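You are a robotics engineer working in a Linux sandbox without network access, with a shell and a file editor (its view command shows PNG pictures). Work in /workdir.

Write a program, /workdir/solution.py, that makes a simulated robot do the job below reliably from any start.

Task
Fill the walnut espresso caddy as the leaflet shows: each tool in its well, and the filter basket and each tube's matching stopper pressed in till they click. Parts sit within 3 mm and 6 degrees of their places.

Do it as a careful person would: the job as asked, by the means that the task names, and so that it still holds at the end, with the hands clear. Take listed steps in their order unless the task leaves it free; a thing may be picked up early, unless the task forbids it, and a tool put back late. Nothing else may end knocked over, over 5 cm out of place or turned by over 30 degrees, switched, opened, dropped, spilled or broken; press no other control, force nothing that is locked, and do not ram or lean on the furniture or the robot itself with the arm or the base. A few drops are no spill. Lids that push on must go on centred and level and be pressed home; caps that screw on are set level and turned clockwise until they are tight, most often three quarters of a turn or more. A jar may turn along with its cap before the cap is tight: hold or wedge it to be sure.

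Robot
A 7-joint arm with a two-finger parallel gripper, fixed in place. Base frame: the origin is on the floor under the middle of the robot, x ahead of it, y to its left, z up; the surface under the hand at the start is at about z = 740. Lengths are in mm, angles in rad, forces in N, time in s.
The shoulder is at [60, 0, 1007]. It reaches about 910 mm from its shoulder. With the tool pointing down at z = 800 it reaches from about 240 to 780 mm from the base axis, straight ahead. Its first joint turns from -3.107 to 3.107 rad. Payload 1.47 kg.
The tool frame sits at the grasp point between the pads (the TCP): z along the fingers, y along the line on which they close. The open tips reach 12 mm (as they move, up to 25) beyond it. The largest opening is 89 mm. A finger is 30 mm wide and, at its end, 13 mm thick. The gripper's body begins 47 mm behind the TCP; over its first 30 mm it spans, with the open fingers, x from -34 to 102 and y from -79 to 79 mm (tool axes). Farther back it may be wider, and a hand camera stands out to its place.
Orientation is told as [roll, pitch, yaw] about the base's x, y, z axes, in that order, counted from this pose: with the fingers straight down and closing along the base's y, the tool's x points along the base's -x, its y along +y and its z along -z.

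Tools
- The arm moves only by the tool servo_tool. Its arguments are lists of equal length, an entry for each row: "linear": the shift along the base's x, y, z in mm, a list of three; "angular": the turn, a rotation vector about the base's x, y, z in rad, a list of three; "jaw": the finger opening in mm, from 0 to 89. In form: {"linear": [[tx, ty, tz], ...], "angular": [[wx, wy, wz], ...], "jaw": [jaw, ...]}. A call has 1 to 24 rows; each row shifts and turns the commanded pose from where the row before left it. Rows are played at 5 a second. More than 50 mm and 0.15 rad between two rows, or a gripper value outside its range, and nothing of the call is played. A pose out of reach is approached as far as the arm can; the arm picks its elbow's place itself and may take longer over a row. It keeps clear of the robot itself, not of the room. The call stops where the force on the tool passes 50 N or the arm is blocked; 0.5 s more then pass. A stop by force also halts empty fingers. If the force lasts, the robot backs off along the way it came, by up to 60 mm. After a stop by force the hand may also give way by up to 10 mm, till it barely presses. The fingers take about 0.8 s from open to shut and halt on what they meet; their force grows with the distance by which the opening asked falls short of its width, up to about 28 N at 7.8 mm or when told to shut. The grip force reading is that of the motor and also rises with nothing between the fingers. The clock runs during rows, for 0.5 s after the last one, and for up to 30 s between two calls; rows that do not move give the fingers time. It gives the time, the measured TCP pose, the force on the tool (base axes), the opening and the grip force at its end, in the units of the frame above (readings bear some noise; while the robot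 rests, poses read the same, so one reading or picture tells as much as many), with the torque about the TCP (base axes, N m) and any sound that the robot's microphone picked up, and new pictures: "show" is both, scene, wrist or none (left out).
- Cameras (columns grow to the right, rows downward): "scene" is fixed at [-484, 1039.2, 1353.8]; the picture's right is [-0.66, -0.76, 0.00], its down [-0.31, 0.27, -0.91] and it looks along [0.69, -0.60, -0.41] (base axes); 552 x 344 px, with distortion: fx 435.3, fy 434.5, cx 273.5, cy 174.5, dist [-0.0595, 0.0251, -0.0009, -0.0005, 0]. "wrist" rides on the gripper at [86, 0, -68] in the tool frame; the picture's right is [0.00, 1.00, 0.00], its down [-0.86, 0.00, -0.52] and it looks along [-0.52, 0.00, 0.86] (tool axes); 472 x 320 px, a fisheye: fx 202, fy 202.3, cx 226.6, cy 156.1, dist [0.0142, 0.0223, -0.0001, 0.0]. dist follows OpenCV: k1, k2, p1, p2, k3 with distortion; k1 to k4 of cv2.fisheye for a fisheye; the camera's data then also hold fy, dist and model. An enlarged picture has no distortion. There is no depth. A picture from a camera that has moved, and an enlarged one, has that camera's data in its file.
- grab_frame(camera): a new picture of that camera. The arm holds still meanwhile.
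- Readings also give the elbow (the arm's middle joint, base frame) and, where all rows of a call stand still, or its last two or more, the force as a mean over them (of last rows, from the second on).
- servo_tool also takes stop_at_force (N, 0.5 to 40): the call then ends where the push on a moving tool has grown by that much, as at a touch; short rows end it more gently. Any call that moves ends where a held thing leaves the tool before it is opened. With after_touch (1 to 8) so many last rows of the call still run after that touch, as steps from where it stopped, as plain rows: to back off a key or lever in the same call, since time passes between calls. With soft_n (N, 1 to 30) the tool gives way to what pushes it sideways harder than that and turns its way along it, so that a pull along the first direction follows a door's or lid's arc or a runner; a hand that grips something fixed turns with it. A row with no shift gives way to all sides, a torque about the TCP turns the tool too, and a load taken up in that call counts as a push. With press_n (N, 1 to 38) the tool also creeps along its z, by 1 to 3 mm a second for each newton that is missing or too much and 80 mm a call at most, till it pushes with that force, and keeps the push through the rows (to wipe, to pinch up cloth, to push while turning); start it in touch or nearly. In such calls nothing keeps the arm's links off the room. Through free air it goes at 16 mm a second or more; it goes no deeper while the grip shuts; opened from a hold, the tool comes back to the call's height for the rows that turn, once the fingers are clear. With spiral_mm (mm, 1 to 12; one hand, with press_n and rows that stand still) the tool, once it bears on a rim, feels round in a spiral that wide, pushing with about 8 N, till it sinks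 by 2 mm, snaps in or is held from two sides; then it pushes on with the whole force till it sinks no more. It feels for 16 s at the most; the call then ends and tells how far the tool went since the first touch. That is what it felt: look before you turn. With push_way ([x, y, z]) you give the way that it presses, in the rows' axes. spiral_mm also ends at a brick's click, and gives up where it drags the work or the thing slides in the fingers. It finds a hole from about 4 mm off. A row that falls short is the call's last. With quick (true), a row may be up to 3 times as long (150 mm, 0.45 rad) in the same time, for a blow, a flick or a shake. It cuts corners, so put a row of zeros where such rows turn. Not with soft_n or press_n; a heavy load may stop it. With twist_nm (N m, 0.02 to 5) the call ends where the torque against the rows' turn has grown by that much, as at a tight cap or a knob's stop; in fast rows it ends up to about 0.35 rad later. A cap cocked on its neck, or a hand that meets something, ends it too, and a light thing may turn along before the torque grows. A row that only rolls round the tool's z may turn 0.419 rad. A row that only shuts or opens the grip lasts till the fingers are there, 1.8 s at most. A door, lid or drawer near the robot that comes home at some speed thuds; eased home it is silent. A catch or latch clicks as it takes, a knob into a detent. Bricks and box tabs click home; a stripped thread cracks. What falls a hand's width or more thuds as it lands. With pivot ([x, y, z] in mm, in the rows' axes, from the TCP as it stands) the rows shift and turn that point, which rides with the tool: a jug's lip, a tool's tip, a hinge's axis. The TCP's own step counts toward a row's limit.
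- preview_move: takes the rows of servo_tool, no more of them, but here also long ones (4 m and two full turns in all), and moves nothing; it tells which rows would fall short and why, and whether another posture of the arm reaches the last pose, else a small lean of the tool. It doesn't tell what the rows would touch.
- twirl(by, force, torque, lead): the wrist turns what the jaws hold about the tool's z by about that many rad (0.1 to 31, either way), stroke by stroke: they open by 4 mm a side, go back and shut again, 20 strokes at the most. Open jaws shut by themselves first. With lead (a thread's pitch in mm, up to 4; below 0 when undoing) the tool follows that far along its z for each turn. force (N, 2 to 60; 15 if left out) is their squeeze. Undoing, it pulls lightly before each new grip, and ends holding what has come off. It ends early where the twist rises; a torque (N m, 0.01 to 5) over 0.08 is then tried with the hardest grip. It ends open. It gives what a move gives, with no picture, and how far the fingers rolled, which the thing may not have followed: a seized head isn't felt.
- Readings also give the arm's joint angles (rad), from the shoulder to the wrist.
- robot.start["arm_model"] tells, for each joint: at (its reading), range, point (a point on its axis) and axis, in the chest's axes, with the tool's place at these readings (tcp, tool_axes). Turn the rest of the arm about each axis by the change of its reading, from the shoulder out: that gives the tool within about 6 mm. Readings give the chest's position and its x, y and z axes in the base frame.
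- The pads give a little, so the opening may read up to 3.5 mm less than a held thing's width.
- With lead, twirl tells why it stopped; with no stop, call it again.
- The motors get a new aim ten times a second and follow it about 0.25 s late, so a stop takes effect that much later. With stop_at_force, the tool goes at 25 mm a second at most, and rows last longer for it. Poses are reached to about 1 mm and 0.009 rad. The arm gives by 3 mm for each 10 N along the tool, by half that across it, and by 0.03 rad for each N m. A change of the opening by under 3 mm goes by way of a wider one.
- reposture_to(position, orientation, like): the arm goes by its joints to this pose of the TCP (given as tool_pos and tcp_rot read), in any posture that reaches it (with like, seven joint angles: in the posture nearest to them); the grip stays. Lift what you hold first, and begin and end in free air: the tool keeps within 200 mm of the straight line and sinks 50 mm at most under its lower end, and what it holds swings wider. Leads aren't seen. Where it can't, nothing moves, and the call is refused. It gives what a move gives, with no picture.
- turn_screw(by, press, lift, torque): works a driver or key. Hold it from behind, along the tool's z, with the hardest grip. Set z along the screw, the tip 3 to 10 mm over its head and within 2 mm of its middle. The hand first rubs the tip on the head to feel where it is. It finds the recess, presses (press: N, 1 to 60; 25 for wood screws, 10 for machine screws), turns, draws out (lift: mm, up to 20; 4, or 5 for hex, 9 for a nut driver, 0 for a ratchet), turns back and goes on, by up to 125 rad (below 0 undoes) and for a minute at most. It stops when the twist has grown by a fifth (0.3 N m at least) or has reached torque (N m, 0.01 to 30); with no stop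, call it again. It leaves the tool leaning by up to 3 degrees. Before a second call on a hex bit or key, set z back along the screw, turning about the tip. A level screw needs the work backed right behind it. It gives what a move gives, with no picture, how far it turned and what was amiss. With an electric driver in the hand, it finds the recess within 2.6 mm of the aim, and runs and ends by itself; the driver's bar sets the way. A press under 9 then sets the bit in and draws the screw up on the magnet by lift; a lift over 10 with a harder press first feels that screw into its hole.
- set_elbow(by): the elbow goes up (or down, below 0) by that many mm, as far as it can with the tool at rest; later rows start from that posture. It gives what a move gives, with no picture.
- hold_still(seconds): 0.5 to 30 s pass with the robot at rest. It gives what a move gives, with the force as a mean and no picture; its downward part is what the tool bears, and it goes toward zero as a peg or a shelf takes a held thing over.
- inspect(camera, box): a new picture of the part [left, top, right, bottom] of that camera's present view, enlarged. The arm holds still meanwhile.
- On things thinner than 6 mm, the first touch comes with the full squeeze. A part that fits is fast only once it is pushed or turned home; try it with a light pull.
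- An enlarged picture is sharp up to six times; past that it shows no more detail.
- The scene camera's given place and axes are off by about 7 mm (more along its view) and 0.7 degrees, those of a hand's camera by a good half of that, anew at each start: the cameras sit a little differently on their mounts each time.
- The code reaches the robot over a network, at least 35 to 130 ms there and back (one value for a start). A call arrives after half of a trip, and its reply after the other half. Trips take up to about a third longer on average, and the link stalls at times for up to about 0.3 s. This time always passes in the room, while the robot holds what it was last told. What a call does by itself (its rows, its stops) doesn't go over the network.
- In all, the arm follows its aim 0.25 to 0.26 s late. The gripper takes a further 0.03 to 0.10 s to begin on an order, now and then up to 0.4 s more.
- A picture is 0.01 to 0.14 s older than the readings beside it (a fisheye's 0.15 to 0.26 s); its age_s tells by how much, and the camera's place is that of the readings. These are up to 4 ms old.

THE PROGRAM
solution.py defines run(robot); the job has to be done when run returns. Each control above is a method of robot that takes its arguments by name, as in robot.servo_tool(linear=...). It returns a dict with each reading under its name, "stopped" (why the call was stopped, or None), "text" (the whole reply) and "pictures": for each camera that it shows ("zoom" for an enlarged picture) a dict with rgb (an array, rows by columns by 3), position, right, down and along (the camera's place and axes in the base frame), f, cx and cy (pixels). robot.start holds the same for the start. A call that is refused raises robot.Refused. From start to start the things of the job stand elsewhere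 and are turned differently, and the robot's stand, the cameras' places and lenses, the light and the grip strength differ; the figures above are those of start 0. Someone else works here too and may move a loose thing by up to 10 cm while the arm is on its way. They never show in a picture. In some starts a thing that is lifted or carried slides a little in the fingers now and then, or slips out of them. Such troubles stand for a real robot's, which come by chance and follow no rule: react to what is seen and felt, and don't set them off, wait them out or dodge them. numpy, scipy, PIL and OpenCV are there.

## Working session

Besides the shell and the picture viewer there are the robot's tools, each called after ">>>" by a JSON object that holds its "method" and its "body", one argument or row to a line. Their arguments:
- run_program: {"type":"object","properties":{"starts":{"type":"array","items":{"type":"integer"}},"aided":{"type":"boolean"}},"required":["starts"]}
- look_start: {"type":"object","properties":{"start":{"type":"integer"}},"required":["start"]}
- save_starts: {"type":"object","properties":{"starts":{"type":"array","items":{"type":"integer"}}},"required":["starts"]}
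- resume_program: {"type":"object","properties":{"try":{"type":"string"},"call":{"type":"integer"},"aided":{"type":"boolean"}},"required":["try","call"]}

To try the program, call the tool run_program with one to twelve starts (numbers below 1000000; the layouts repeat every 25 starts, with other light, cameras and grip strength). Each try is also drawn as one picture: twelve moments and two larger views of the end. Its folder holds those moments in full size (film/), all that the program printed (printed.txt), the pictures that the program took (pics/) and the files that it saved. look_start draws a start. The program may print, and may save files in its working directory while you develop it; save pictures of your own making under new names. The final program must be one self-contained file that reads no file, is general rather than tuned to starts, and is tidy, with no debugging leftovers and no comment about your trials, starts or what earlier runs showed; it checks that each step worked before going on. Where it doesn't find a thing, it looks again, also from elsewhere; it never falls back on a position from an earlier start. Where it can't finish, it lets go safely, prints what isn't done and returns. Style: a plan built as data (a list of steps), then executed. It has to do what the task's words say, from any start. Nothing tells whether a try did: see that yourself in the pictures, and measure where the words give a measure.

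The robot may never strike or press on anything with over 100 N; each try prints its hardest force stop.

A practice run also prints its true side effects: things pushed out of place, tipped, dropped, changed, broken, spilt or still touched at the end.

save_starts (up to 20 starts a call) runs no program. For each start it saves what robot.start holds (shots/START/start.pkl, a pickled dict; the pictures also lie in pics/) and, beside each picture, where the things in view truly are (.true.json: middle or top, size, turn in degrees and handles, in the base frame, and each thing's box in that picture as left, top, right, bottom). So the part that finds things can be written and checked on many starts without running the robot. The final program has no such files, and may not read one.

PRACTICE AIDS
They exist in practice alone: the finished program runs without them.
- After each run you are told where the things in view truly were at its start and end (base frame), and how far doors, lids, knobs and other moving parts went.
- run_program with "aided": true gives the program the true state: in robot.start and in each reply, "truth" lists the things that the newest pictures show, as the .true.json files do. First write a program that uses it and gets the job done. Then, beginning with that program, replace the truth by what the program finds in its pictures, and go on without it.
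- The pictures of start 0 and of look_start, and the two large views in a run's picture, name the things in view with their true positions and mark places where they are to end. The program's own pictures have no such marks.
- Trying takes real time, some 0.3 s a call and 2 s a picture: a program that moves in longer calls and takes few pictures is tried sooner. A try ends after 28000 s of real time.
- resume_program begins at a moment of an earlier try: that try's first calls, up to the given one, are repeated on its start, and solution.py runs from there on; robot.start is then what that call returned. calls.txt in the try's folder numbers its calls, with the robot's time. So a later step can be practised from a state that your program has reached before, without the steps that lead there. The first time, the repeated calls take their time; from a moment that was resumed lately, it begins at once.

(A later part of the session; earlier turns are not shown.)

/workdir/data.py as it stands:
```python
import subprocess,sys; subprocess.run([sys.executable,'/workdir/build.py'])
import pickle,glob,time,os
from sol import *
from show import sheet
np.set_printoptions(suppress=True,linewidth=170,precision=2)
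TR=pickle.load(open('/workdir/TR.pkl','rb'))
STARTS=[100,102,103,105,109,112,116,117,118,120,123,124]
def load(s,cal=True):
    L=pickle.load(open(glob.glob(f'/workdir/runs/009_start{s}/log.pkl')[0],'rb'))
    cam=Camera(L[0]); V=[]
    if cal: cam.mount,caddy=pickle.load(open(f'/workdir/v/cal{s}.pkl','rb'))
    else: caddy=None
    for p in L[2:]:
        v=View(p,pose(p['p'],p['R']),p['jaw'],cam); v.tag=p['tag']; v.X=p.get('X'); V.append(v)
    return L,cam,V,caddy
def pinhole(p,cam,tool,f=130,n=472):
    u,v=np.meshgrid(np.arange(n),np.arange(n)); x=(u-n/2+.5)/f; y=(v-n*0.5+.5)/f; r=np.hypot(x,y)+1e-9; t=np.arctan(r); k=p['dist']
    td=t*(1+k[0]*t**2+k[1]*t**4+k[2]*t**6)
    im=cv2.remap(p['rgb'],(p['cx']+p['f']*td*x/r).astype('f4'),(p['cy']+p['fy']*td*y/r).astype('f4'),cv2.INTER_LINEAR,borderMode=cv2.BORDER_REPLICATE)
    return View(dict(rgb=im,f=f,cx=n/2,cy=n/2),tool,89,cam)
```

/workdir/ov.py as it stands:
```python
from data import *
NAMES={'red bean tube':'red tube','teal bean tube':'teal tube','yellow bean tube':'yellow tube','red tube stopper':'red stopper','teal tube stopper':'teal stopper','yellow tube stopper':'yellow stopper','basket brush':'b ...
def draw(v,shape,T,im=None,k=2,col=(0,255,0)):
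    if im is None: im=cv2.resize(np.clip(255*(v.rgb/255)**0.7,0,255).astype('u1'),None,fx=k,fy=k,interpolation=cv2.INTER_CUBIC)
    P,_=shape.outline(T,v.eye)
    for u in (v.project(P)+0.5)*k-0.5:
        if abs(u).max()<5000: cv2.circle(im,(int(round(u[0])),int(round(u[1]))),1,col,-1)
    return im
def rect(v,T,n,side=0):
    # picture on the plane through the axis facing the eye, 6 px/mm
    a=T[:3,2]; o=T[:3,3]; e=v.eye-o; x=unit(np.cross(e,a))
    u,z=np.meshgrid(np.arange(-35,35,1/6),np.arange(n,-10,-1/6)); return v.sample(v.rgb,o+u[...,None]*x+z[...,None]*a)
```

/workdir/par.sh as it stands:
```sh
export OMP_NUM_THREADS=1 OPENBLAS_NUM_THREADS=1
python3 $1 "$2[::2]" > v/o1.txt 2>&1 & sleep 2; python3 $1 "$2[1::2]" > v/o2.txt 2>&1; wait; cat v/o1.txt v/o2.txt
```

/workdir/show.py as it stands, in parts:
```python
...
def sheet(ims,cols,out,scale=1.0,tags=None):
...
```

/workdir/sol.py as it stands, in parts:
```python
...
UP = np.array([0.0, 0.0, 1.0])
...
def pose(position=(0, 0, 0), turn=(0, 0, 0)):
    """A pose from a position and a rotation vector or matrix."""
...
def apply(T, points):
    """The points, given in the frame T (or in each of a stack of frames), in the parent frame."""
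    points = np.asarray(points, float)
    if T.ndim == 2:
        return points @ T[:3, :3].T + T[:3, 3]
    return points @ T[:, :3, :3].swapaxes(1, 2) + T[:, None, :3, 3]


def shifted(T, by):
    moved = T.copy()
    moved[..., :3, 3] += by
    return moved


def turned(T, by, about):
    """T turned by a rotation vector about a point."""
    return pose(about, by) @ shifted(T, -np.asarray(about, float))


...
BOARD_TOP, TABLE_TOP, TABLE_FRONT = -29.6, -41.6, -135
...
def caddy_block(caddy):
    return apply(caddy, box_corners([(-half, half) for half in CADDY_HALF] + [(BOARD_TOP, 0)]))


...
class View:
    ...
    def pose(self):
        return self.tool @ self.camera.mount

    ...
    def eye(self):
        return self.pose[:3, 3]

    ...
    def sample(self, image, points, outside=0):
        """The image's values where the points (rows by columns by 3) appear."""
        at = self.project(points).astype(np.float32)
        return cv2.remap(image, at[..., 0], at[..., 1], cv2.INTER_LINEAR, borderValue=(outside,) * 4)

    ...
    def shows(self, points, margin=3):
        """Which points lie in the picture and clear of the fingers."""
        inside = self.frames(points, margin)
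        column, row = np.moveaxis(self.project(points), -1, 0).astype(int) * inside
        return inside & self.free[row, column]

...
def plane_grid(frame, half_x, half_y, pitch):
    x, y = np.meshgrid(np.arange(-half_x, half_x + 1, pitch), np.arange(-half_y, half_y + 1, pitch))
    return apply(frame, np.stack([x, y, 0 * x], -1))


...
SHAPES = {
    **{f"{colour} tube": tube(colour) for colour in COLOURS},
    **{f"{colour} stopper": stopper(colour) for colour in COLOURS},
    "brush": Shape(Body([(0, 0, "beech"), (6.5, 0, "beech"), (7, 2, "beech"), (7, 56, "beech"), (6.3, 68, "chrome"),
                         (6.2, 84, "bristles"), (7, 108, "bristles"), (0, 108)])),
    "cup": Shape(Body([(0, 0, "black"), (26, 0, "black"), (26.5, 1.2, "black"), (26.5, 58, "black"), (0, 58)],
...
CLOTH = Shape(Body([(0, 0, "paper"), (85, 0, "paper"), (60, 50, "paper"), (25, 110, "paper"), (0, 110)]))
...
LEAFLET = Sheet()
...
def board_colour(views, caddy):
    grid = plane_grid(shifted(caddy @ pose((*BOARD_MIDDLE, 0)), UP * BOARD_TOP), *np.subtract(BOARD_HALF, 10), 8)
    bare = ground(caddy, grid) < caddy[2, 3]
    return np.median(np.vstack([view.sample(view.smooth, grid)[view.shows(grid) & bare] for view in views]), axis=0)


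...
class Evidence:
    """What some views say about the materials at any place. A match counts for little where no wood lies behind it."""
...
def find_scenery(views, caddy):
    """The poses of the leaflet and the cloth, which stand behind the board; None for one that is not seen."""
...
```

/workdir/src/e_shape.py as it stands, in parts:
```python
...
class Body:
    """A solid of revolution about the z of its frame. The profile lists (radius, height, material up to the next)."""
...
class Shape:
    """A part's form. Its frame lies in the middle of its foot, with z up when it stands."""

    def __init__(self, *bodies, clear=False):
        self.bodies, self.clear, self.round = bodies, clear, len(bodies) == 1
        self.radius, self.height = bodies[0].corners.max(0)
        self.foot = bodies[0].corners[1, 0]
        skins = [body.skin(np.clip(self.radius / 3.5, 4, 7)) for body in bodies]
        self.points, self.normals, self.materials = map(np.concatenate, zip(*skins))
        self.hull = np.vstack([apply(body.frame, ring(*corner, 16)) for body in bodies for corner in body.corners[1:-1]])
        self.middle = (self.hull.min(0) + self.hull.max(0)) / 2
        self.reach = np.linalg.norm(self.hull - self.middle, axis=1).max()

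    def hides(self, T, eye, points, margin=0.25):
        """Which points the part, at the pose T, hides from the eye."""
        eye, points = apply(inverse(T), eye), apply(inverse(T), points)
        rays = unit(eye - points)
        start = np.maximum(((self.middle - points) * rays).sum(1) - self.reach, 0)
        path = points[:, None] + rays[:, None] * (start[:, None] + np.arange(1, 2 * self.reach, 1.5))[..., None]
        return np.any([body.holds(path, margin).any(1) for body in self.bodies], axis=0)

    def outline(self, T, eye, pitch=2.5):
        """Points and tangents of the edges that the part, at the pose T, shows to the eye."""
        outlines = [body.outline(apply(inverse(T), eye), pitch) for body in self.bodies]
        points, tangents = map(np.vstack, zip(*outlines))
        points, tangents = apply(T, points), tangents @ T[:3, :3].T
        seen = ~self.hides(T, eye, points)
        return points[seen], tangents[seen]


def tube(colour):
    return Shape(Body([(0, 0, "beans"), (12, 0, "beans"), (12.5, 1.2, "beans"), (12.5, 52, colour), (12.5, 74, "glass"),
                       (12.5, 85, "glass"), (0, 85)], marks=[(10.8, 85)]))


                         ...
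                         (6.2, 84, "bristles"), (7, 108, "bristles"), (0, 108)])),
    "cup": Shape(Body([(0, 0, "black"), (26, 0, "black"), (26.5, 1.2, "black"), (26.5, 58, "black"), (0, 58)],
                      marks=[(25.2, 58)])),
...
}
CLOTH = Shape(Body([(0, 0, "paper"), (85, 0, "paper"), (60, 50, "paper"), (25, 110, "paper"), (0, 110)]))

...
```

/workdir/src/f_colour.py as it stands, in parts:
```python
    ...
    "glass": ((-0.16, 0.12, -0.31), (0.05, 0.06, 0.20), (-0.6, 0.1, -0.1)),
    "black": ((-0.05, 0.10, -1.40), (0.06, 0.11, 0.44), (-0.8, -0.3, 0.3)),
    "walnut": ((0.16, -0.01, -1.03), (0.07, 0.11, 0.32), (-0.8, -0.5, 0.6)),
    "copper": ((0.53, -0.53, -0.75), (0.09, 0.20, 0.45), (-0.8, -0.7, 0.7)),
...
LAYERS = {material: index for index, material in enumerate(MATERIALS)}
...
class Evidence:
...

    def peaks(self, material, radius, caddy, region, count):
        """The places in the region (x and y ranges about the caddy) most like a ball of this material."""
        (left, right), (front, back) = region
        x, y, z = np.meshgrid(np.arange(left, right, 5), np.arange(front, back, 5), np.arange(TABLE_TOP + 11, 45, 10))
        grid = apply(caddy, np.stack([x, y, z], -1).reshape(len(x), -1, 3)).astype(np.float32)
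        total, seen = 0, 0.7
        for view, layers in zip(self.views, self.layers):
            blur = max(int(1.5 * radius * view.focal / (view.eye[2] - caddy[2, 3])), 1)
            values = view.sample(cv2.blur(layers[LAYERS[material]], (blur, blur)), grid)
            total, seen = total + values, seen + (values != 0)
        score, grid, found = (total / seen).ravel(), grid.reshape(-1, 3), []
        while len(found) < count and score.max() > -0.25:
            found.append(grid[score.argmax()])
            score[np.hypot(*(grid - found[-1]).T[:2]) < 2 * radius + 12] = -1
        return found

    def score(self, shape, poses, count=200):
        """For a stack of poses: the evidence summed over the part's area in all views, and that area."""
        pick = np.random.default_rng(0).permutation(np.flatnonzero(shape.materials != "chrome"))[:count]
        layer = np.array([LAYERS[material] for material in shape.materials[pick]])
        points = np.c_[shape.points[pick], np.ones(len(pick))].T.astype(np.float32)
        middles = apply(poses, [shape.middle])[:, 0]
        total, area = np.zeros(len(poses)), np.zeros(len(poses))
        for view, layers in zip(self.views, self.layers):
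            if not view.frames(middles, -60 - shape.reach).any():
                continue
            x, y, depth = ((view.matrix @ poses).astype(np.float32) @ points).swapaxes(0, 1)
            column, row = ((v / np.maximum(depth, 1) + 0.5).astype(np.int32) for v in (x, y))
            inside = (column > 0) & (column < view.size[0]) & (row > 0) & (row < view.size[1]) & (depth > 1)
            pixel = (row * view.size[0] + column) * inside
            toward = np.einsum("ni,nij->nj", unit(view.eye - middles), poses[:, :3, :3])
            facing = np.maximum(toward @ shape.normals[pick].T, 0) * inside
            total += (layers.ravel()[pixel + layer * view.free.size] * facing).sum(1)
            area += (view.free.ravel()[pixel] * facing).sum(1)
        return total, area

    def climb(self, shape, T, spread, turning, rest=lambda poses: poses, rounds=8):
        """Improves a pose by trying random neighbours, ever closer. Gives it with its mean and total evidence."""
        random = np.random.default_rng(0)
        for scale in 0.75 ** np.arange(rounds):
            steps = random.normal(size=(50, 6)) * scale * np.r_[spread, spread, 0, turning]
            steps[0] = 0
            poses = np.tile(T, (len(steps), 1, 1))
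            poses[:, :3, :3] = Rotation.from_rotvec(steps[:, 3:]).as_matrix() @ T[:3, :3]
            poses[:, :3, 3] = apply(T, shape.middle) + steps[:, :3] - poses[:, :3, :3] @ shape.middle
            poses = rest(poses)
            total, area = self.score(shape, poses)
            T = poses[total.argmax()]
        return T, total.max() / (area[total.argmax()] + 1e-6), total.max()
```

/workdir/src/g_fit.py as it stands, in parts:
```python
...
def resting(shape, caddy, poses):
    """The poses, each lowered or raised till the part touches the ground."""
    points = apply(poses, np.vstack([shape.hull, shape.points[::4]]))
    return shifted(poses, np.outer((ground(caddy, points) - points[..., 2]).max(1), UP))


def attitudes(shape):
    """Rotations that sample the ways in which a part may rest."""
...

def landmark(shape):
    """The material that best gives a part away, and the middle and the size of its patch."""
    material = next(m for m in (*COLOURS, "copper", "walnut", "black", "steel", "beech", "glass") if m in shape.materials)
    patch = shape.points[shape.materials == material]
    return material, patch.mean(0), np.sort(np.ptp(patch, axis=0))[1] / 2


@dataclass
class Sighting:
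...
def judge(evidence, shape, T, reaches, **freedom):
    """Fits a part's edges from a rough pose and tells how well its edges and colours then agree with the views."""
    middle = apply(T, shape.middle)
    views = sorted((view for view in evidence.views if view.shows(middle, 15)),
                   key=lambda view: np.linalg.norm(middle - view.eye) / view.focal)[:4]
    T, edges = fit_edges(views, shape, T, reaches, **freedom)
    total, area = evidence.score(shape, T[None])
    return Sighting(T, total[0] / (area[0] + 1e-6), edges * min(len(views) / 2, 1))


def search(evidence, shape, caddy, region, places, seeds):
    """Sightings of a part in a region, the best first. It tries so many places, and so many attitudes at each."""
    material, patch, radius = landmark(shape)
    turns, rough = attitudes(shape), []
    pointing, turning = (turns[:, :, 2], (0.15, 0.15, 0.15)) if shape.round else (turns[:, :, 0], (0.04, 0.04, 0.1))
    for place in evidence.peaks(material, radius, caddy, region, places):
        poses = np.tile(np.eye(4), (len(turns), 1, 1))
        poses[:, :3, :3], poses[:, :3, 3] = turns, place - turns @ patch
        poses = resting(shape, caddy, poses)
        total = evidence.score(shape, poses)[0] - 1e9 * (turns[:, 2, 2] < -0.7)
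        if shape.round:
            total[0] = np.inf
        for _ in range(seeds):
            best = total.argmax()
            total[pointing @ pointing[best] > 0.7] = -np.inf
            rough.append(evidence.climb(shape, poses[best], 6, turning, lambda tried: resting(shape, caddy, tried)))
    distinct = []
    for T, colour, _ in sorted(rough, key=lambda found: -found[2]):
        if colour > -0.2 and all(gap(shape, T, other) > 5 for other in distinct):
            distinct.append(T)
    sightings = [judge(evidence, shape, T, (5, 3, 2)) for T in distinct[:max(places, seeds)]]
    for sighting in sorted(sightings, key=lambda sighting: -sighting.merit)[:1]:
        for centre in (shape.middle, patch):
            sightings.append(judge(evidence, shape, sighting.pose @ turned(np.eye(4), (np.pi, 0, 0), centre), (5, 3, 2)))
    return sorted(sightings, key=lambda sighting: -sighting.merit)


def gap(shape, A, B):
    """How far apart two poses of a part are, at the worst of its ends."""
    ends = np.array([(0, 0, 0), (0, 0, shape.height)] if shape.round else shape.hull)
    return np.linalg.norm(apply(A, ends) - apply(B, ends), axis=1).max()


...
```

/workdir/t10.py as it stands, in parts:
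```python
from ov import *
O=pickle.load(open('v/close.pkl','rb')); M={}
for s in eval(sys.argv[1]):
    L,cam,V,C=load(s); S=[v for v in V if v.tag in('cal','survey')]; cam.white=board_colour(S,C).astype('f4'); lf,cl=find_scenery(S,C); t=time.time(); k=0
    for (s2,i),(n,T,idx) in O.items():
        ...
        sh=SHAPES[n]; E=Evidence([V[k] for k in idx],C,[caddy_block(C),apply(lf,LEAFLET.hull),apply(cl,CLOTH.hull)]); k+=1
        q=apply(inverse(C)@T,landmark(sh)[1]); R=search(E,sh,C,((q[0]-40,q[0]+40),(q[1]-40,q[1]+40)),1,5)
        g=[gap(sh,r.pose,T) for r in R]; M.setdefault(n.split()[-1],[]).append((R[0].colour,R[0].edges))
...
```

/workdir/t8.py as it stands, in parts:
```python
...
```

```bash
cd /workdir && python3 - <<'EOF'
s=open('src/g_fit.py').read()
i=s.index('def landmark('); j=s.index('@dataclass')
s=s[:i]+s[j:]
i=s.index('def search('); j=s.index('def gap(')
s=s[:i]+'''def search(evidence, shape, caddy, region, places, seeds, hints=()):
    """The best sighting of a part in a region. It tries the hints, so many places, and so many attitudes at each."""
    turns, rough = attitudes(shape), []
    pointing, turning = (turns[:, :, 2], (0.15, 0.15, 0.15)) if shape.round else (turns[:, :, 0], (0.04, 0.04, 0.12))
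    for place in evidence.peaks(shape, caddy, region, places):
        poses = np.tile(np.eye(4), (len(turns), 1, 1))
        poses[:, :3, :3], poses[:, :3, 3] = turns, place - turns @ shape.patch
        poses = resting(shape, caddy, poses)
        total = evidence.score(shape, poses)[0] - 1e9 * (turns[:, 2, 2] < -0.7)
        if shape.round:
            total[0] = np.inf
        for _ in range(seeds):
            best = total.argmax()
            total[pointing @ pointing[best] > 0.7] = -np.inf
            rough.append(evidence.climb(shape, poses[best], 3 + shape.reach / 8, turning,
                                        lambda tried: resting(shape, caddy, tried)))
    distinct = []
    for T, colour, _ in sorted(rough, key=lambda found: -found[2]):
        if colour > -0.2 and all(gap(shape, T, other) > 5 for other in distinct):
            distinct.append(T)
    reaches = (5, 3, 2) if shape.round else (9, 6, 4, 2)
    sightings = [judge(evidence, shape, T, reaches) for T in [*hints, *distinct[:max(places, seeds)]]]
    reversals = [(UP * np.pi, shape.patch)] if not shape.round else [((np.pi, 0, 0), shape.patch)]
    for turn, about in reversals + [((np.pi, 0, 0), shape.middle)]:
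        for best in sorted(sightings, key=lambda sighting: -sighting.merit)[:1]:
            sightings.append(judge(evidence, shape, best.pose @ turned(np.eye(4), turn, about), reaches))
    return sorted(sightings, key=lambda sighting: -sighting.merit)


'''+s[j:]
open('src/g_fit.py','w').write(s)
s=open('src/f_colour.py').read()
s=s.replace('''    "black": ((-0.05, 0.10, -1.40), (0.06, 0.11, 0.44), (-0.8, -0.3, 0.3)),
''','''    "black": ((-0.05, 0.11, -1.20), (0.06, 0.11, 0.32), (-0.8, -0.3, 0.3)),
    "hollow": ((-0.05, 0.09, -1.85), (0.06, 0.10, 0.55), (-0.7, -0.3, 0.3)),
''').replace("def peaks(self, material, radius, caddy, region, count)","def peaks(self, shape, caddy, region, count)").replace("most like a ball of this material","most like the part's telltale patch")
s=s.replace("int(1.5 * radius *","int(1.5 * shape.patch_radius *").replace("cv2.blur(layers[LAYERS[material]], (blur, blur))","cv2.blur(layers[[LAYERS[m] for m in shape.telltale]].max(0), (blur, blur))").replace("< 2 * radius + 12","< 2 * shape.patch_radius + 8").replace("rounds=8","rounds=9")
open('src/f_colour.py','w').write(s)
s=open('src/e_shape.py').read()
s=s.replace('''    """A part's form. Its frame lies in the middle of its foot, with z up when it stands."""

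    def __init__(self, *bodies, clear=False):
        self.bodies, self.clear, self.round = bodies, clear, len(bodies) == 1''','''    """A part's form and the materials that give it away. Its frame lies in the middle of its foot, with z upward."""

    def __init__(self, telltale, *bodies):
        self.telltale, self.bodies, self.round = telltale.split(), bodies, len(bodies) == 1''')
s=s.replace('''        self.reach = np.linalg.norm(self.hull - self.middle, axis=1).max()
''','''        self.reach = np.linalg.norm(self.hull - self.middle, axis=1).max()
        patch = self.points[np.isin(self.materials, self.telltale)]
        self.patch, self.patch_radius = patch.mean(0), np.sort(np.ptp(patch, axis=0))[1] / 2
''')
s=s.replace('return Shape(Body(','return Shape(colour, Body(')
for n,m in dict(brush='beech',cup='black hollow',glass='glass',tamper='walnut',leveller='copper',basket='steel',portafilter='black').items(): s=s.replace('"%s": Shape(Body('%n,'"%s": Shape("%s", Body('%(n,m))
s=s.replace('CLOTH = Shape(Body','CLOTH = Shape("paper", Body').replace('(26.5, 58, "black")','(26.5, 58, "hollow")')
open('src/e_shape.py','w').write(s)
EOF
sed -i 's/landmark(sh)\[1\]/sh.patch/; s/,1,5)/,2,4)/' t10.py; bash par.sh t10.py STARTS | grep -v "^1.. [0-9.]*$";  bash par.sh t8.py STARTS | grep -v brush | cut -c1-110
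```

```text
100 22 leveller        3   1.8 c0.87 e0.62 |   2.3 c0.87 e0.59 |   6.1 c0.89 e0.46 |  20.8 c0.89 e0.25
103 22 glass           91   0.3 c0.60 e0.72 |  56.7 c0.80 e0.58 |  56.8 c0.79 e0.57 |  56.8 c0.78 e0.57
103 24 portafilter     5   1.0 c0.56 e0.59 |   4.2 c0.57 e0.56 | 250.9 c0.66 e0.28 | 251.2 c0.67 e0.26
109 22 glass           89   0.3 c0.57 e0.73 |  56.3 c0.87 e0.57 |  56.3 c0.86 e0.57 |  57.8 c0.67 e0.35
116 20 tamper          98  11.8 c0.77 e0.41 |  88.0 c0.46 e0.13 |  84.8 c0.54 e0.12 |  73.3 c0.10 e0.17
tube [0.37 0.67] [0.52 0.72]
tamper [0.45 0.41] [0.54 0.61]
leveller [0.87 0.62] [0.87 0.62]
portafilter [0.52 0.55] [0.61 0.6 ]
brush [0.31 0.59] [0.34 0.59]
cup [0.58 0.76] [0.66 0.81]
glass [0.53 0.7 ] [0.74 0.76]
stopper [0.74 0.69] [0.86 0.72]
basket [0.68 0.7 ] [0.73 0.72]
105 20 portafilter     6   1.6 c0.28 e0.55 |   1.7 c0.28 e0.55 | 250.4 c0.31 e0.31 |  70.7 c0.26 e0.36
120 22 tamper          99   5.6 c0.81 e0.45 |  24.6 c0.68 e0.32 |  81.8 c0.56 e0.20 |  99.3 c0.48 e0.20
124 20 portafilter     1   2.6 c0.51 e0.57 |   2.6 c0.51 e0.57 | 250.8 c0.51 e0.28 |  71.2 c0.47 e0.39
cup [0.61 0.66] [0.71 0.77]
glass [0.67 0.71] [0.78 0.73]
tamper [0.7  0.45] [0.77 0.53]
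portafilter [0.28 0.5 ] [0.55 0.59]
stopper [0.74 0.74] [0.98 0.77]
basket [0.51 0.66] [0.62 0.67]
tube [0.34 0.74] [0.51 0.76]
leveller [0.77 0.64] [0.91 0.71]
START 100 (array([-178.,  308.]), -9) (array([236., 338.]), 8) 4.4
  leveller          2.7 c0.83 e0.58 |  53.0 c0.82 e0.46 |  28.5 c0.79 e0.19 |  28.2 c0.56 e0.23 |  35.0 c-0.77
  cup               0.9 c0.59 e0.53 |  58.3 c0.25 e0.53 |  58.3 c0.25 e0.53 |  44.6 c0.10 e0.24 |  37.5 c0.13 
  teal tube         0.9 c0.74 e0.81 |  85.3 c-0.16 e0.68 | 126.2 c0.07 e0.52 | 126.1 c0.07 e0.51 |  78.9 c0.04
  portafilter       3.2 c0.82 e0.60 |   3.3 c0.81 e0.60 |  67.6 c0.77 e0.46 | 250.9 c0.79 e0.34 | 250.4 c0.76 
  glass             1.5 c0.74 e0.56 |   1.0 c0.81 e0.52 |  57.2 c0.78 e0.57 |  57.2 c0.78 e0.57 |  50.2 c0.55 
  glass             1.0 c0.81 e0.52 |  57.7 c0.77 e0.51 |  57.7 c0.77 e0.51 |  48.6 c0.44 e0.17 |  44.6 c0.40 
34.7
START 103 (array([-162.,  337.]), 2) (array([238., 339.]), 7) 4.4
  leveller          3.0 c0.81 e0.64 |   3.3 c0.82 e0.63 |  51.3 c0.80 e0.43 |  34.2 c-0.79 e0.59 | 315.9 c-1.0
  cup               1.9 c0.76 e0.52 |   7.3 c0.71 e0.35 |  59.2 c0.42 e0.52 |  59.3 c0.42 e0.52 |  59.0 c0.37 
  yellow tube       0.8 c0.79 e0.80 | 126.3 c0.19 e0.51 |  85.6 c-0.19 e0.67 | 126.1 c0.17 e0.49 |  67.1 c0.08
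  portafilter       1.2 c0.59 e0.60 |   1.2 c0.59 e0.60 |   1.2 c0.59 e0.60 |  69.2 c0.50 e0.43 | 250.2 c0.59 
  glass             2.2 c0.76 e0.74 |   2.2 c0.74 e0.74 |  57.4 c0.78 e0.63 |  57.4 c0.77 e0.62 |  57.4 c0.77 
  glass             1.1 c0.84 e0.72 |  56.9 c0.84 e0.69 |  56.9 c0.84 e0.68 |  52.8 c0.71 e0.28 |  30.1 c0.69 
33.9
START 109 (array([-281.,  279.]), -1) (array([239., 339.]), 8) 4.3
  leveller          3.4 c0.89 e0.60 |  19.4 c0.88 e0.43 |  53.8 c0.86 e0.52 |  34.7 c-0.74 e0.61 | 332.6 c0.00
  yellow tube     333.9 c0.16 e0.17 | 509.6 c0.14 e0.00 | 340.8 c0.10 e0.00 | 323.3 c-0.42 e0.15 | 344.8 c-0.4
  yellow stopper    2.6 c0.96 e0.65 |  30.3 c0.94 e0.44 |  30.3 c0.94 e0.44 |  28.1 c0.94 e0.38 |  25.6 c0.95 
  portafilter       3.9 c0.71 e0.56 |   3.9 c0.71 e0.56 |  68.0 c0.63 e0.45 | 251.3 c0.69 e0.31 | 251.4 c0.65 
  glass             2.4 c0.76 e0.46 |  56.2 c0.72 e0.45 |  56.1 c0.72 e0.45 |  44.1 c0.46 e0.14 |  48.0 c0.46 
  glass             2.7 c0.74 e0.68 |  56.1 c0.75 e0.57 |  56.1 c0.73 e0.57 |  56.2 c0.73 e0.57 |  36.8 c0.64 
36.0
START 116 (array([-155.,  292.]), 2) (array([241., 340.]), 5) 4.1
  leveller          2.5 c0.84 e0.58 |  20.2 c0.81 e0.42 |  51.0 c0.82 e0.48 |  30.7 c0.83 e0.33 |  34.1 c-0.69
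  cup               1.0 c0.59 e0.53 |  59.7 c0.24 e0.57 |  59.7 c0.24 e0.57 |  50.0 c0.11 e0.26 | 328.1 c0.22 
  teal tube         0.8 c0.56 e0.72 |  19.3 c0.47 e0.42 |  36.7 c0.34 e0.42 | 125.6 c0.08 e0.49 |  85.3 c-0.25
  yellow stopper    2.8 c0.98 e0.62 |   6.0 c0.95 e0.57 |  30.2 c0.91 e0.40 |  29.7 c0.91 e0.40 | 323.5 c0.00 
  tamper            7.0 c0.80 e0.46 | 619.3 c0.19 e0.17 | 485.1 c0.19 e0.15 |  75.6 c-0.38 e0.30 | 103.9 c-0.2
  glass             0.6 c0.86 e0.51 |  56.5 c0.85 e0.50 |  56.6 c0.84 e0.50 |  32.2 c0.53 e0.17 |  44.4 c0.44 
  glass             1.2 c0.91 e0.57 |   1.2 c0.90 e0.57 |  57.2 c0.91 e0.57 |  57.2 c0.91 e0.57 |  51.3 c0.69 
35.5
START 118 (array([-112.,  306.]), 5) (array([233., 339.]), 12) 4.5
  leveller          1.0 c0.90 e0.64 |   6.6 c0.79 e0.51 |  50.1 c0.80 e0.53 |  24.0 c0.83 e0.33 |  36.1 c-0.88
  cup               0.5 c0.56 e0.58 |  58.1 c0.31 e0.61 |  58.4 c0.31 e0.59 |  39.6 c0.21 e0.27 |  36.4 c0.28 
  portafilter       1.2 c0.57 e0.62 |  67.8 c0.56 e0.47 | 250.0 c0.67 e0.30 | 250.1 c0.67 e0.30 | 250.1 c0.69 
  glass             1.1 c0.63 e0.72 |   1.2 c0.62 e0.72 |  56.0 c0.68 e0.59 |  56.0 c0.68 e0.59 |   1.3 c0.58 
  glass             2.4 c0.58 e0.61 |   1.3 c0.58 e0.59 |  57.2 c0.61 e0.57 |  57.2 c0.61 e0.57 |  52.9 c0.48 
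37.0
START 123 (array([-182.,  328.]), -2) (array([237., 340.]), 6) 4.8
  leveller          3.3 c0.89 e0.56 |   3.5 c0.89 e0.57 |  52.2 c0.80 e0.38 |  27.2 c0.83 e0.19 |  34.2 c-0.80
  cup               0.8 c0.80 e0.57 |  58.9 c0.54 e0.56 |  58.9 c0.54 e0.56 |  44.7 c0.46 e0.28 |  47.2 c0.49 
  red stopper       2.4 c0.95 e0.60 |  30.5 c0.89 e0.41 |  30.5 c0.89 e0.40 |  27.1 c0.88 e0.37 |  26.9 c0.91 
  portafilter       1.7 c0.64 e0.54 |   1.7 c0.64 e0.54 |   1.7 c0.64 e0.54 |  69.1 c0.65 e0.41 | 250.5 c0.69 
  glass             1.0 c0.83 e0.65 |  57.2 c0.81 e0.62 |  57.2 c0.81 e0.62 |  33.8 c0.49 e0.18 |  63.1 c0.48 
  glass            17.7 c0.60 e0.29 |  61.7 c0.62 e0.34 |  69.8 c0.58 e0.28 |  69.9 c0.57 e0.29 |  17.6 c0.55 
35.8
START 102 (array([-121.,  311.]), 8) (array([239., 339.]), 8) 4.3
  leveller          2.1 c0.89 e0.62 |  11.0 c0.86 e0.49 |  24.3 c0.86 e0.39 |  53.0 c0.80 e0.45 |  35.3 c-0.77
  cup               2.8 c0.80 e0.51 |   3.1 c0.77 e0.46 |  59.1 c0.54 e0.54 |  60.0 c0.53 e0.50 | 369.0 c0.15 
  red tube          2.2 c0.29 e0.46 | 128.0 c-0.17 e0.37 | 427.6 c0.23 e0.00 |  89.0 c-0.30 e0.36 | 413.1 c0.0
  teal tube         2.5 c0.59 e0.64 | 128.2 c0.35 e0.56 |  88.5 c-0.19 e0.59 | 684.0 c-0.15 e0.17 | 685.3 c0.0
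  portafilter       1.3 c0.61 e0.50 |   0.7 c0.62 e0.49 |  68.4 c0.63 e0.41 | 250.0 c0.62 e0.20 | 254.2 c0.42 
  tamper            7.8 c0.75 e0.40 |  11.9 c0.77 e0.37 | 617.5 c0.22 e0.13 |  97.8 c-0.11 e0.13 |  76.7 c-0.3
  glass             1.4 c0.87 e0.52 |   1.9 c0.82 e0.46 |  56.9 c0.86 e0.53 |  56.9 c0.86 e0.53 |  44.8 c0.48 
  glass             1.9 c0.82 e0.46 |  58.2 c0.80 e0.47 |  58.3 c0.81 e0.44 |  44.8 c0.48 e0.22 |  55.3 c0.47 
34.6
START 105 (array([-149.,  299.]), 11) (array([234., 339.]), 8) 4.5
  cup               1.3 c0.61 e0.57 |  58.4 c0.50 e0.61 |  58.4 c0.50 e0.61 |  53.7 c0.47 e0.25 |  38.5 c0.50 
  yellow stopper   20.0 c0.76 e0.45 |  17.7 c0.78 e0.37 |  16.6 c0.80 e0.32 |  17.5 c0.79 e0.32 |  13.5 c0.72 
  portafilter       5.1 c0.41 e0.52 |  70.7 c0.51 e0.44 | 251.7 c0.42 e0.27 | 233.7 c0.34 e0.21 | 235.7 c0.10 
  glass             1.3 c0.86 e0.52 |   2.7 c0.85 e0.42 |  57.0 c0.83 e0.50 |  57.0 c0.83 e0.50 |  49.0 c0.47 
  glass             1.1 c0.51 e0.55 |  58.8 c0.47 e0.55 |  58.8 c0.47 e0.55 |  65.7 c0.45 e0.27 |  54.3 c0.36 
35.0
START 112 (array([-193.,  301.]), 7) (array([237., 341.]), 6) 4.2
  leveller          1.4 c0.92 e0.59 |  20.4 c0.76 e0.42 |  50.1 c0.86 e0.47 |  25.5 c0.81 e0.35 |  35.0 c-0.65
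  portafilter       1.9 c0.71 e0.58 |   1.9 c0.71 e0.58 | 250.8 c0.68 e0.32 | 250.7 c0.67 e0.31 |  68.1 c0.58 
  glass             0.7 c0.84 e0.58 |  58.0 c0.83 e0.55 |  58.0 c0.83 e0.55 |  32.4 c0.43 e0.20 |  48.0 c0.44 
  glass             1.5 c0.64 e0.64 |   1.5 c0.64 e0.64 |  56.5 c0.67 e0.55 |  56.5 c0.67 e0.55 |  56.5 c0.67 
37.0
START 117 (array([-145.,  336.]), 3) (array([237., 337.]), 10) 4.3
  leveller          2.7 c0.87 e0.51 |  24.4 c0.83 e0.38 |  22.8 c0.83 e0.37 |  51.8 c0.79 e0.45 |  34.1 c-0.88
  yellow stopper    2.9 c0.98 e0.60 |   6.2 c0.97 e0.54 |  31.1 c0.91 e0.42 |  31.1 c0.90 e0.42 |  26.7 c0.96 
  portafilter       2.0 c0.68 e0.53 |   2.0 c0.68 e0.53 |  68.7 c0.53 e0.42 | 250.4 c0.61 e0.28 | 252.3 c0.61 
  tamper          518.8 c0.20 e0.14 | 460.9 c0.21 e0.14 | 474.2 c0.22 e0.16 | 543.4 c-0.09 e0.12 | 533.2 c-0.2
  glass             0.9 c0.88 e0.55 |   2.2 c0.82 e0.57 |  57.2 c0.88 e0.58 |  57.2 c0.88 e0.58 |  45.7 c0.51 
  glass             2.2 c0.82 e0.57 |  57.1 c0.83 e0.56 |  57.1 c0.83 e0.56 |  45.7 c0.51 e0.19 |  50.6 c0.48 
35.7
START 120 (array([-168.,  314.]), -7) (array([232., 339.]), 11) 4.4
  leveller          1.8 c0.75 e0.62 |  52.7 c0.87 e0.51 |  26.7 c0.65 e0.45 |  23.4 c0.67 e0.33 |  36.1 c-0.58
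  cup               3.2 c0.70 e0.49 |  60.6 c0.43 e0.50 |  60.6 c0.43 e0.49 |  38.8 c0.30 e0.21 |  54.1 c0.16 
  portafilter       0.9 c0.51 e0.54 |   1.1 c0.51 e0.55 |   1.3 c0.51 e0.54 | 250.3 c0.57 e0.35 |  73.3 c0.56 
  tamper            8.6 c0.71 e0.41 | 300.2 c0.21 e0.13 | 317.1 c0.19 e0.13 | 101.4 c-0.27 e0.22 |  74.5 c-0.3
  glass             1.9 c0.84 e0.51 |   2.3 c0.81 e0.52 |  56.9 c0.84 e0.50 |  56.9 c0.84 e0.50 |  61.8 c0.74 
  glass             2.3 c0.81 e0.52 |  58.2 c0.79 e0.51 |  58.2 c0.79 e0.51 |  39.0 c0.59 e0.24 |  47.3 c0.54 
36.6
START 124 (array([-105.,  317.]), 2) (array([237., 339.]), 8) 4.6
  leveller          1.6 c0.95 e0.65 |  26.9 c0.84 e0.40 |  30.1 c0.85 e0.31 |  60.7 c0.85 e0.25 |  34.4 c-0.52
  cup               2.4 c0.57 e0.53 |  60.5 c0.42 e0.52 |  60.3 c0.42 e0.52 |  16.2 c0.45 e0.29 |  37.1 c0.36 
  red stopper      18.5 c0.79 e0.48 |  20.3 c0.80 e0.47 |  16.3 c0.80 e0.39 |  18.5 c0.83 e0.41 |  18.7 c0.84 
  yellow stopper   18.0 c0.61 e0.47 |  17.3 c0.56 e0.38 |  18.0 c0.56 e0.35 |  17.7 c0.56 e0.35 |  18.1 c0.54 
  portafilter       3.6 c0.72 e0.59 |   3.6 c0.72 e0.59 |   3.6 c0.72 e0.59 |  67.7 c0.69 e0.47 | 251.2 c0.70 
  glass             0.8 c0.74 e0.53 |   1.8 c0.74 e0.50 |  57.6 c0.75 e0.55 |  57.5 c0.75 e0.55 |  52.2 c0.46 
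  glass             1.8 c0.74 e0.50 |  56.5 c0.72 e0.49 |  56.5 c0.72 e0.49 |  44.1 c0.41 e0.16 |  46.5 c0.41 
36.1
```

```bash
cd /workdir && cat > t11.py <<'EOF'
from ov import *
O=pickle.load(open('v/close.pkl','rb'))
s=103;L,cam,V,C=load(s); S=[v for v in V if v.tag in('cal','survey')]; cam.white=board_colour(S,C).astype('f4'); lf,cl=find_scenery(S,C)
n,T,idx=O[103,22]; sh=SHAPES[n]; E=Evidence([V[k] for k in idx],C,[caddy_block(C),apply(lf,LEAFLET.hull),apply(cl,CLOTH.hull)])
P=np.array([T@pose(turn=UP*a)@F for F in(np.eye(4),turned(np.eye(4),(np.pi,0,0),sh.middle)) for a in range(5)])
t,a=E.score(sh,P); print(t/a,a,len(sh.points))
m=pickle.load(open('shots/0/start.pkl','rb'))['arm_model']
for k in m: print(k,np.round(m[k],3).tolist())
ims=[]
for k,l in zip(idx,E.layers): ims+=[V[k].rgb.astype('u1'),cv2.cvtColor((l[LAYERS['glass']]*127+128).astype('u1'),cv2.COLOR_GRAY2RGB)]
sheet(ims,4,'v/a.png',0.7)
EOF
python3 t11.py
```

```text
[0.6  0.65 0.61 0.57 0.66 0.79 0.9  0.87 0.75 0.89] [3142.45 2960.01 3194.69 3351.49 3253.55 3157.14 3300.17 3236.68 3339.32 3259.8 ] 316
at [1.359, -0.396, -0.007, 2.224, -0.003, 1.314, -1.789]
range [[-3.054, 3.054], [-2.025, 2.059], [-3.054, 3.054], [-0.052, 3.159], [-3.054, 3.054], [-1.658, 3.107], [-3.054, 3.054]]
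point [[60.0, 0.0, 0.0], [60.0, 0.0, 0.0], [36.2, -110.4, 270.4], [46.8, -63.1, 290.6], [122.9, 279.5, 278.5], [122.9, 279.5, 278.5], [139.3, 353.7, 181.5]]
axis [[0.0, 0.0, 1.0], [-0.978, 0.21, 0.0], [-0.081, -0.377, 0.923], [-0.976, 0.217, 0.003], [0.209, 0.944, -0.254], [-0.976, 0.216, -0.0], [0.0, 0.0, -1.0]]Traceback (most recent call last):
  File "/workdir/t11.py", line 8, in <module>
    for k in m: print(k,np.round(m[k],3).tolist())
                        ~~~~~~~~^^^^^^^^
    return _wrapfunc(a, 'round', decimals=decimals, out=out)
    return _wrapit(obj, method, *args, **kwds)
    result = getattr(arr, method)(*args, **kwds)
numpy._core._exceptions._UFuncOutputCastingError: Cannot cast ufunc 'multiply' output from dtype('float64') to dtype('bool') with casting rule 'same_kind'
```

View /workdir/v/a.png

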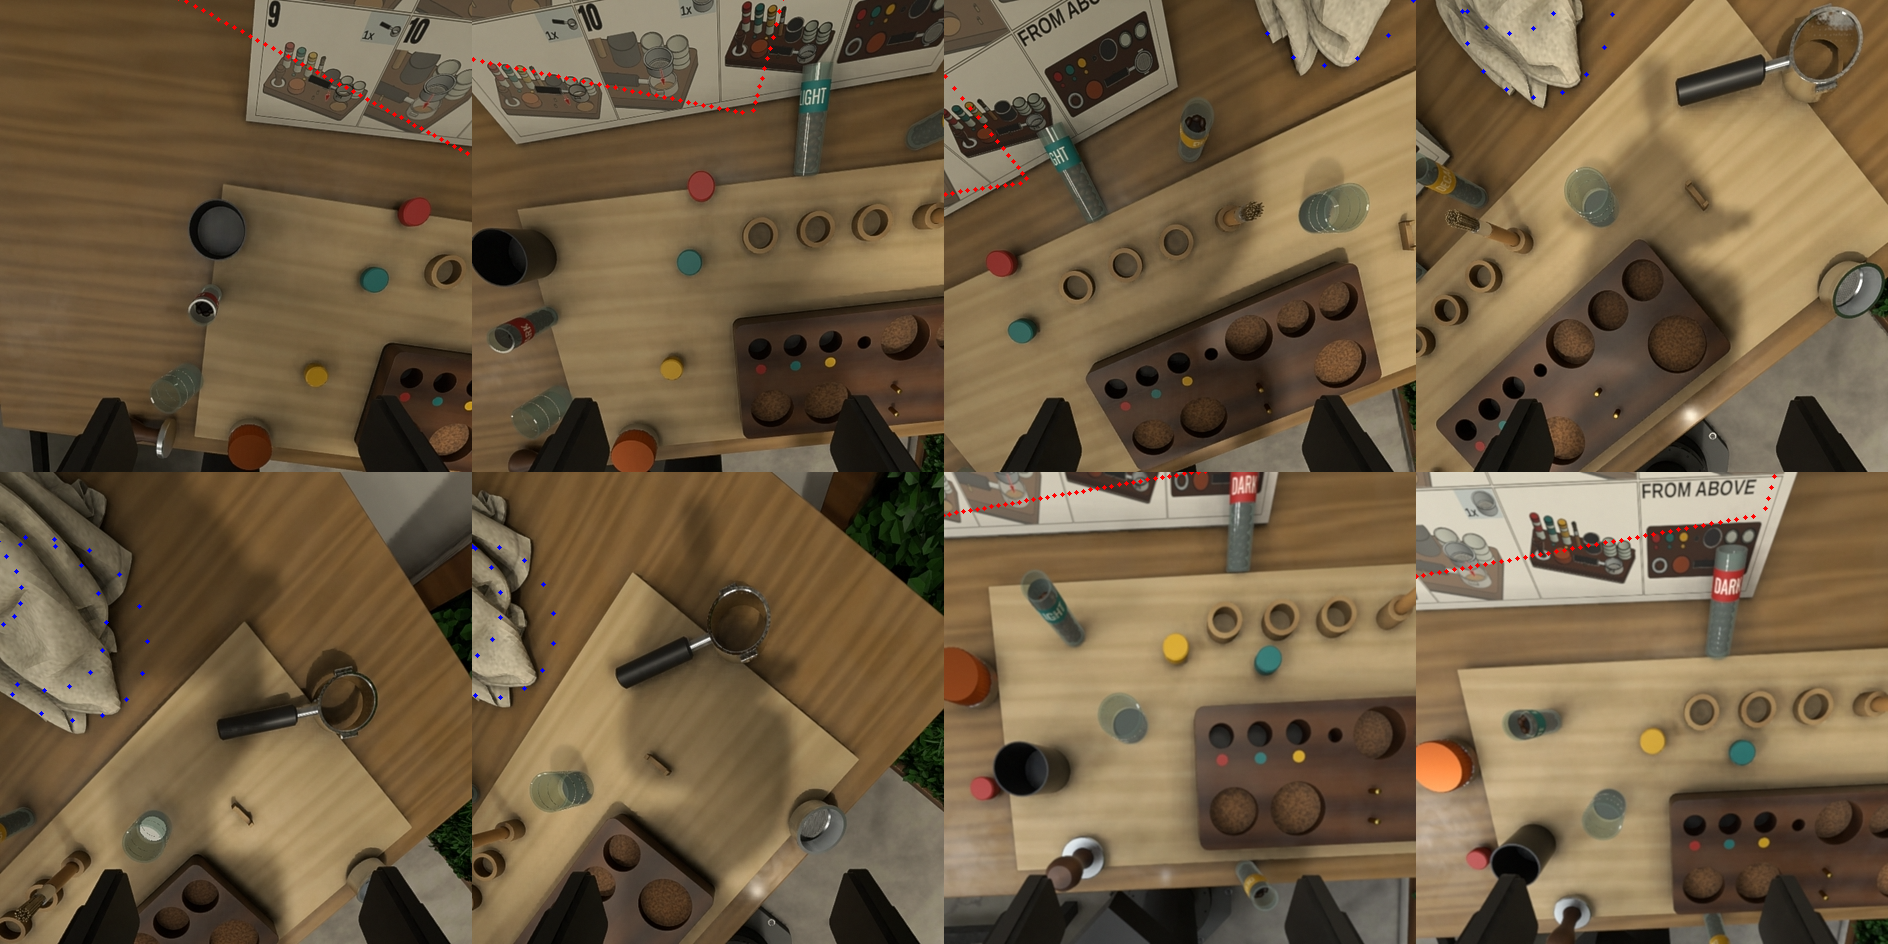

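```bash
cd /workdir && python3 - <<'EOF'
s=open('src/f_colour.py').read()
s=s.replace('''        pick = np.random.default_rng(0).permutation(np.flatnonzero(shape.materials != "chrome"))[:count]
''','''        pick = np.flatnonzero(shape.materials != "chrome")
        pick = pick[::1 + len(pick) // count]
''').replace("poses, count=200","poses, count=240")
open('src/f_colour.py','w').write(s)
s=open('src/g_fit.py').read()
s=s.replace("evidence.score(shape, T[None])","evidence.score(shape, T[None], 5000)")
open('src/g_fit.py','w').write(s)
EOF
sed -i 's/^for k in m.*$//; s/^ims=\[\]/sys.exit()/' t11.py; python3 t11.py; cat > t12.py <<'EOF'
from ov import *
ims=[]
for s,h in ((116,12),(105,12),(116,20)):
    L,cam,V,C=load(s); G=plane_grid(shifted(C@pose((70,110,0)),UP*(BOARD_TOP+h)),220,90,0.5)[::-1]
    A=[np.where(v.shows(G)[...,None],v.sample(v.rgb,G),np.nan) for v in V if v.tag in('cal','survey')]
    im=np.nan_to_num(np.nanmedian(A,0)).astype('u1').copy()
    for x in range(-150,291,50): cv2.putText(im,'|%d'%x,((x+150)*2-2,355),0,0.4,(0,255,255))
    for y in range(25,200,25): cv2.putText(im,'_%d'%y,(840,(200-y)*2),0,0.4,(0,255,255))
    ims.append(im)
sheet(ims,1,'v/a.png')
EOF
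python3 t12.py 2>/dev/null
```

```text
[0.64 0.67 0.66 0.61 0.67 0.81 0.9  0.88 0.79 0.89] [2466.74 2466.72 2468.83 2473.79 2472.23 2465.91 2466.23 2468.63 2472.91 2471.42] 316
```

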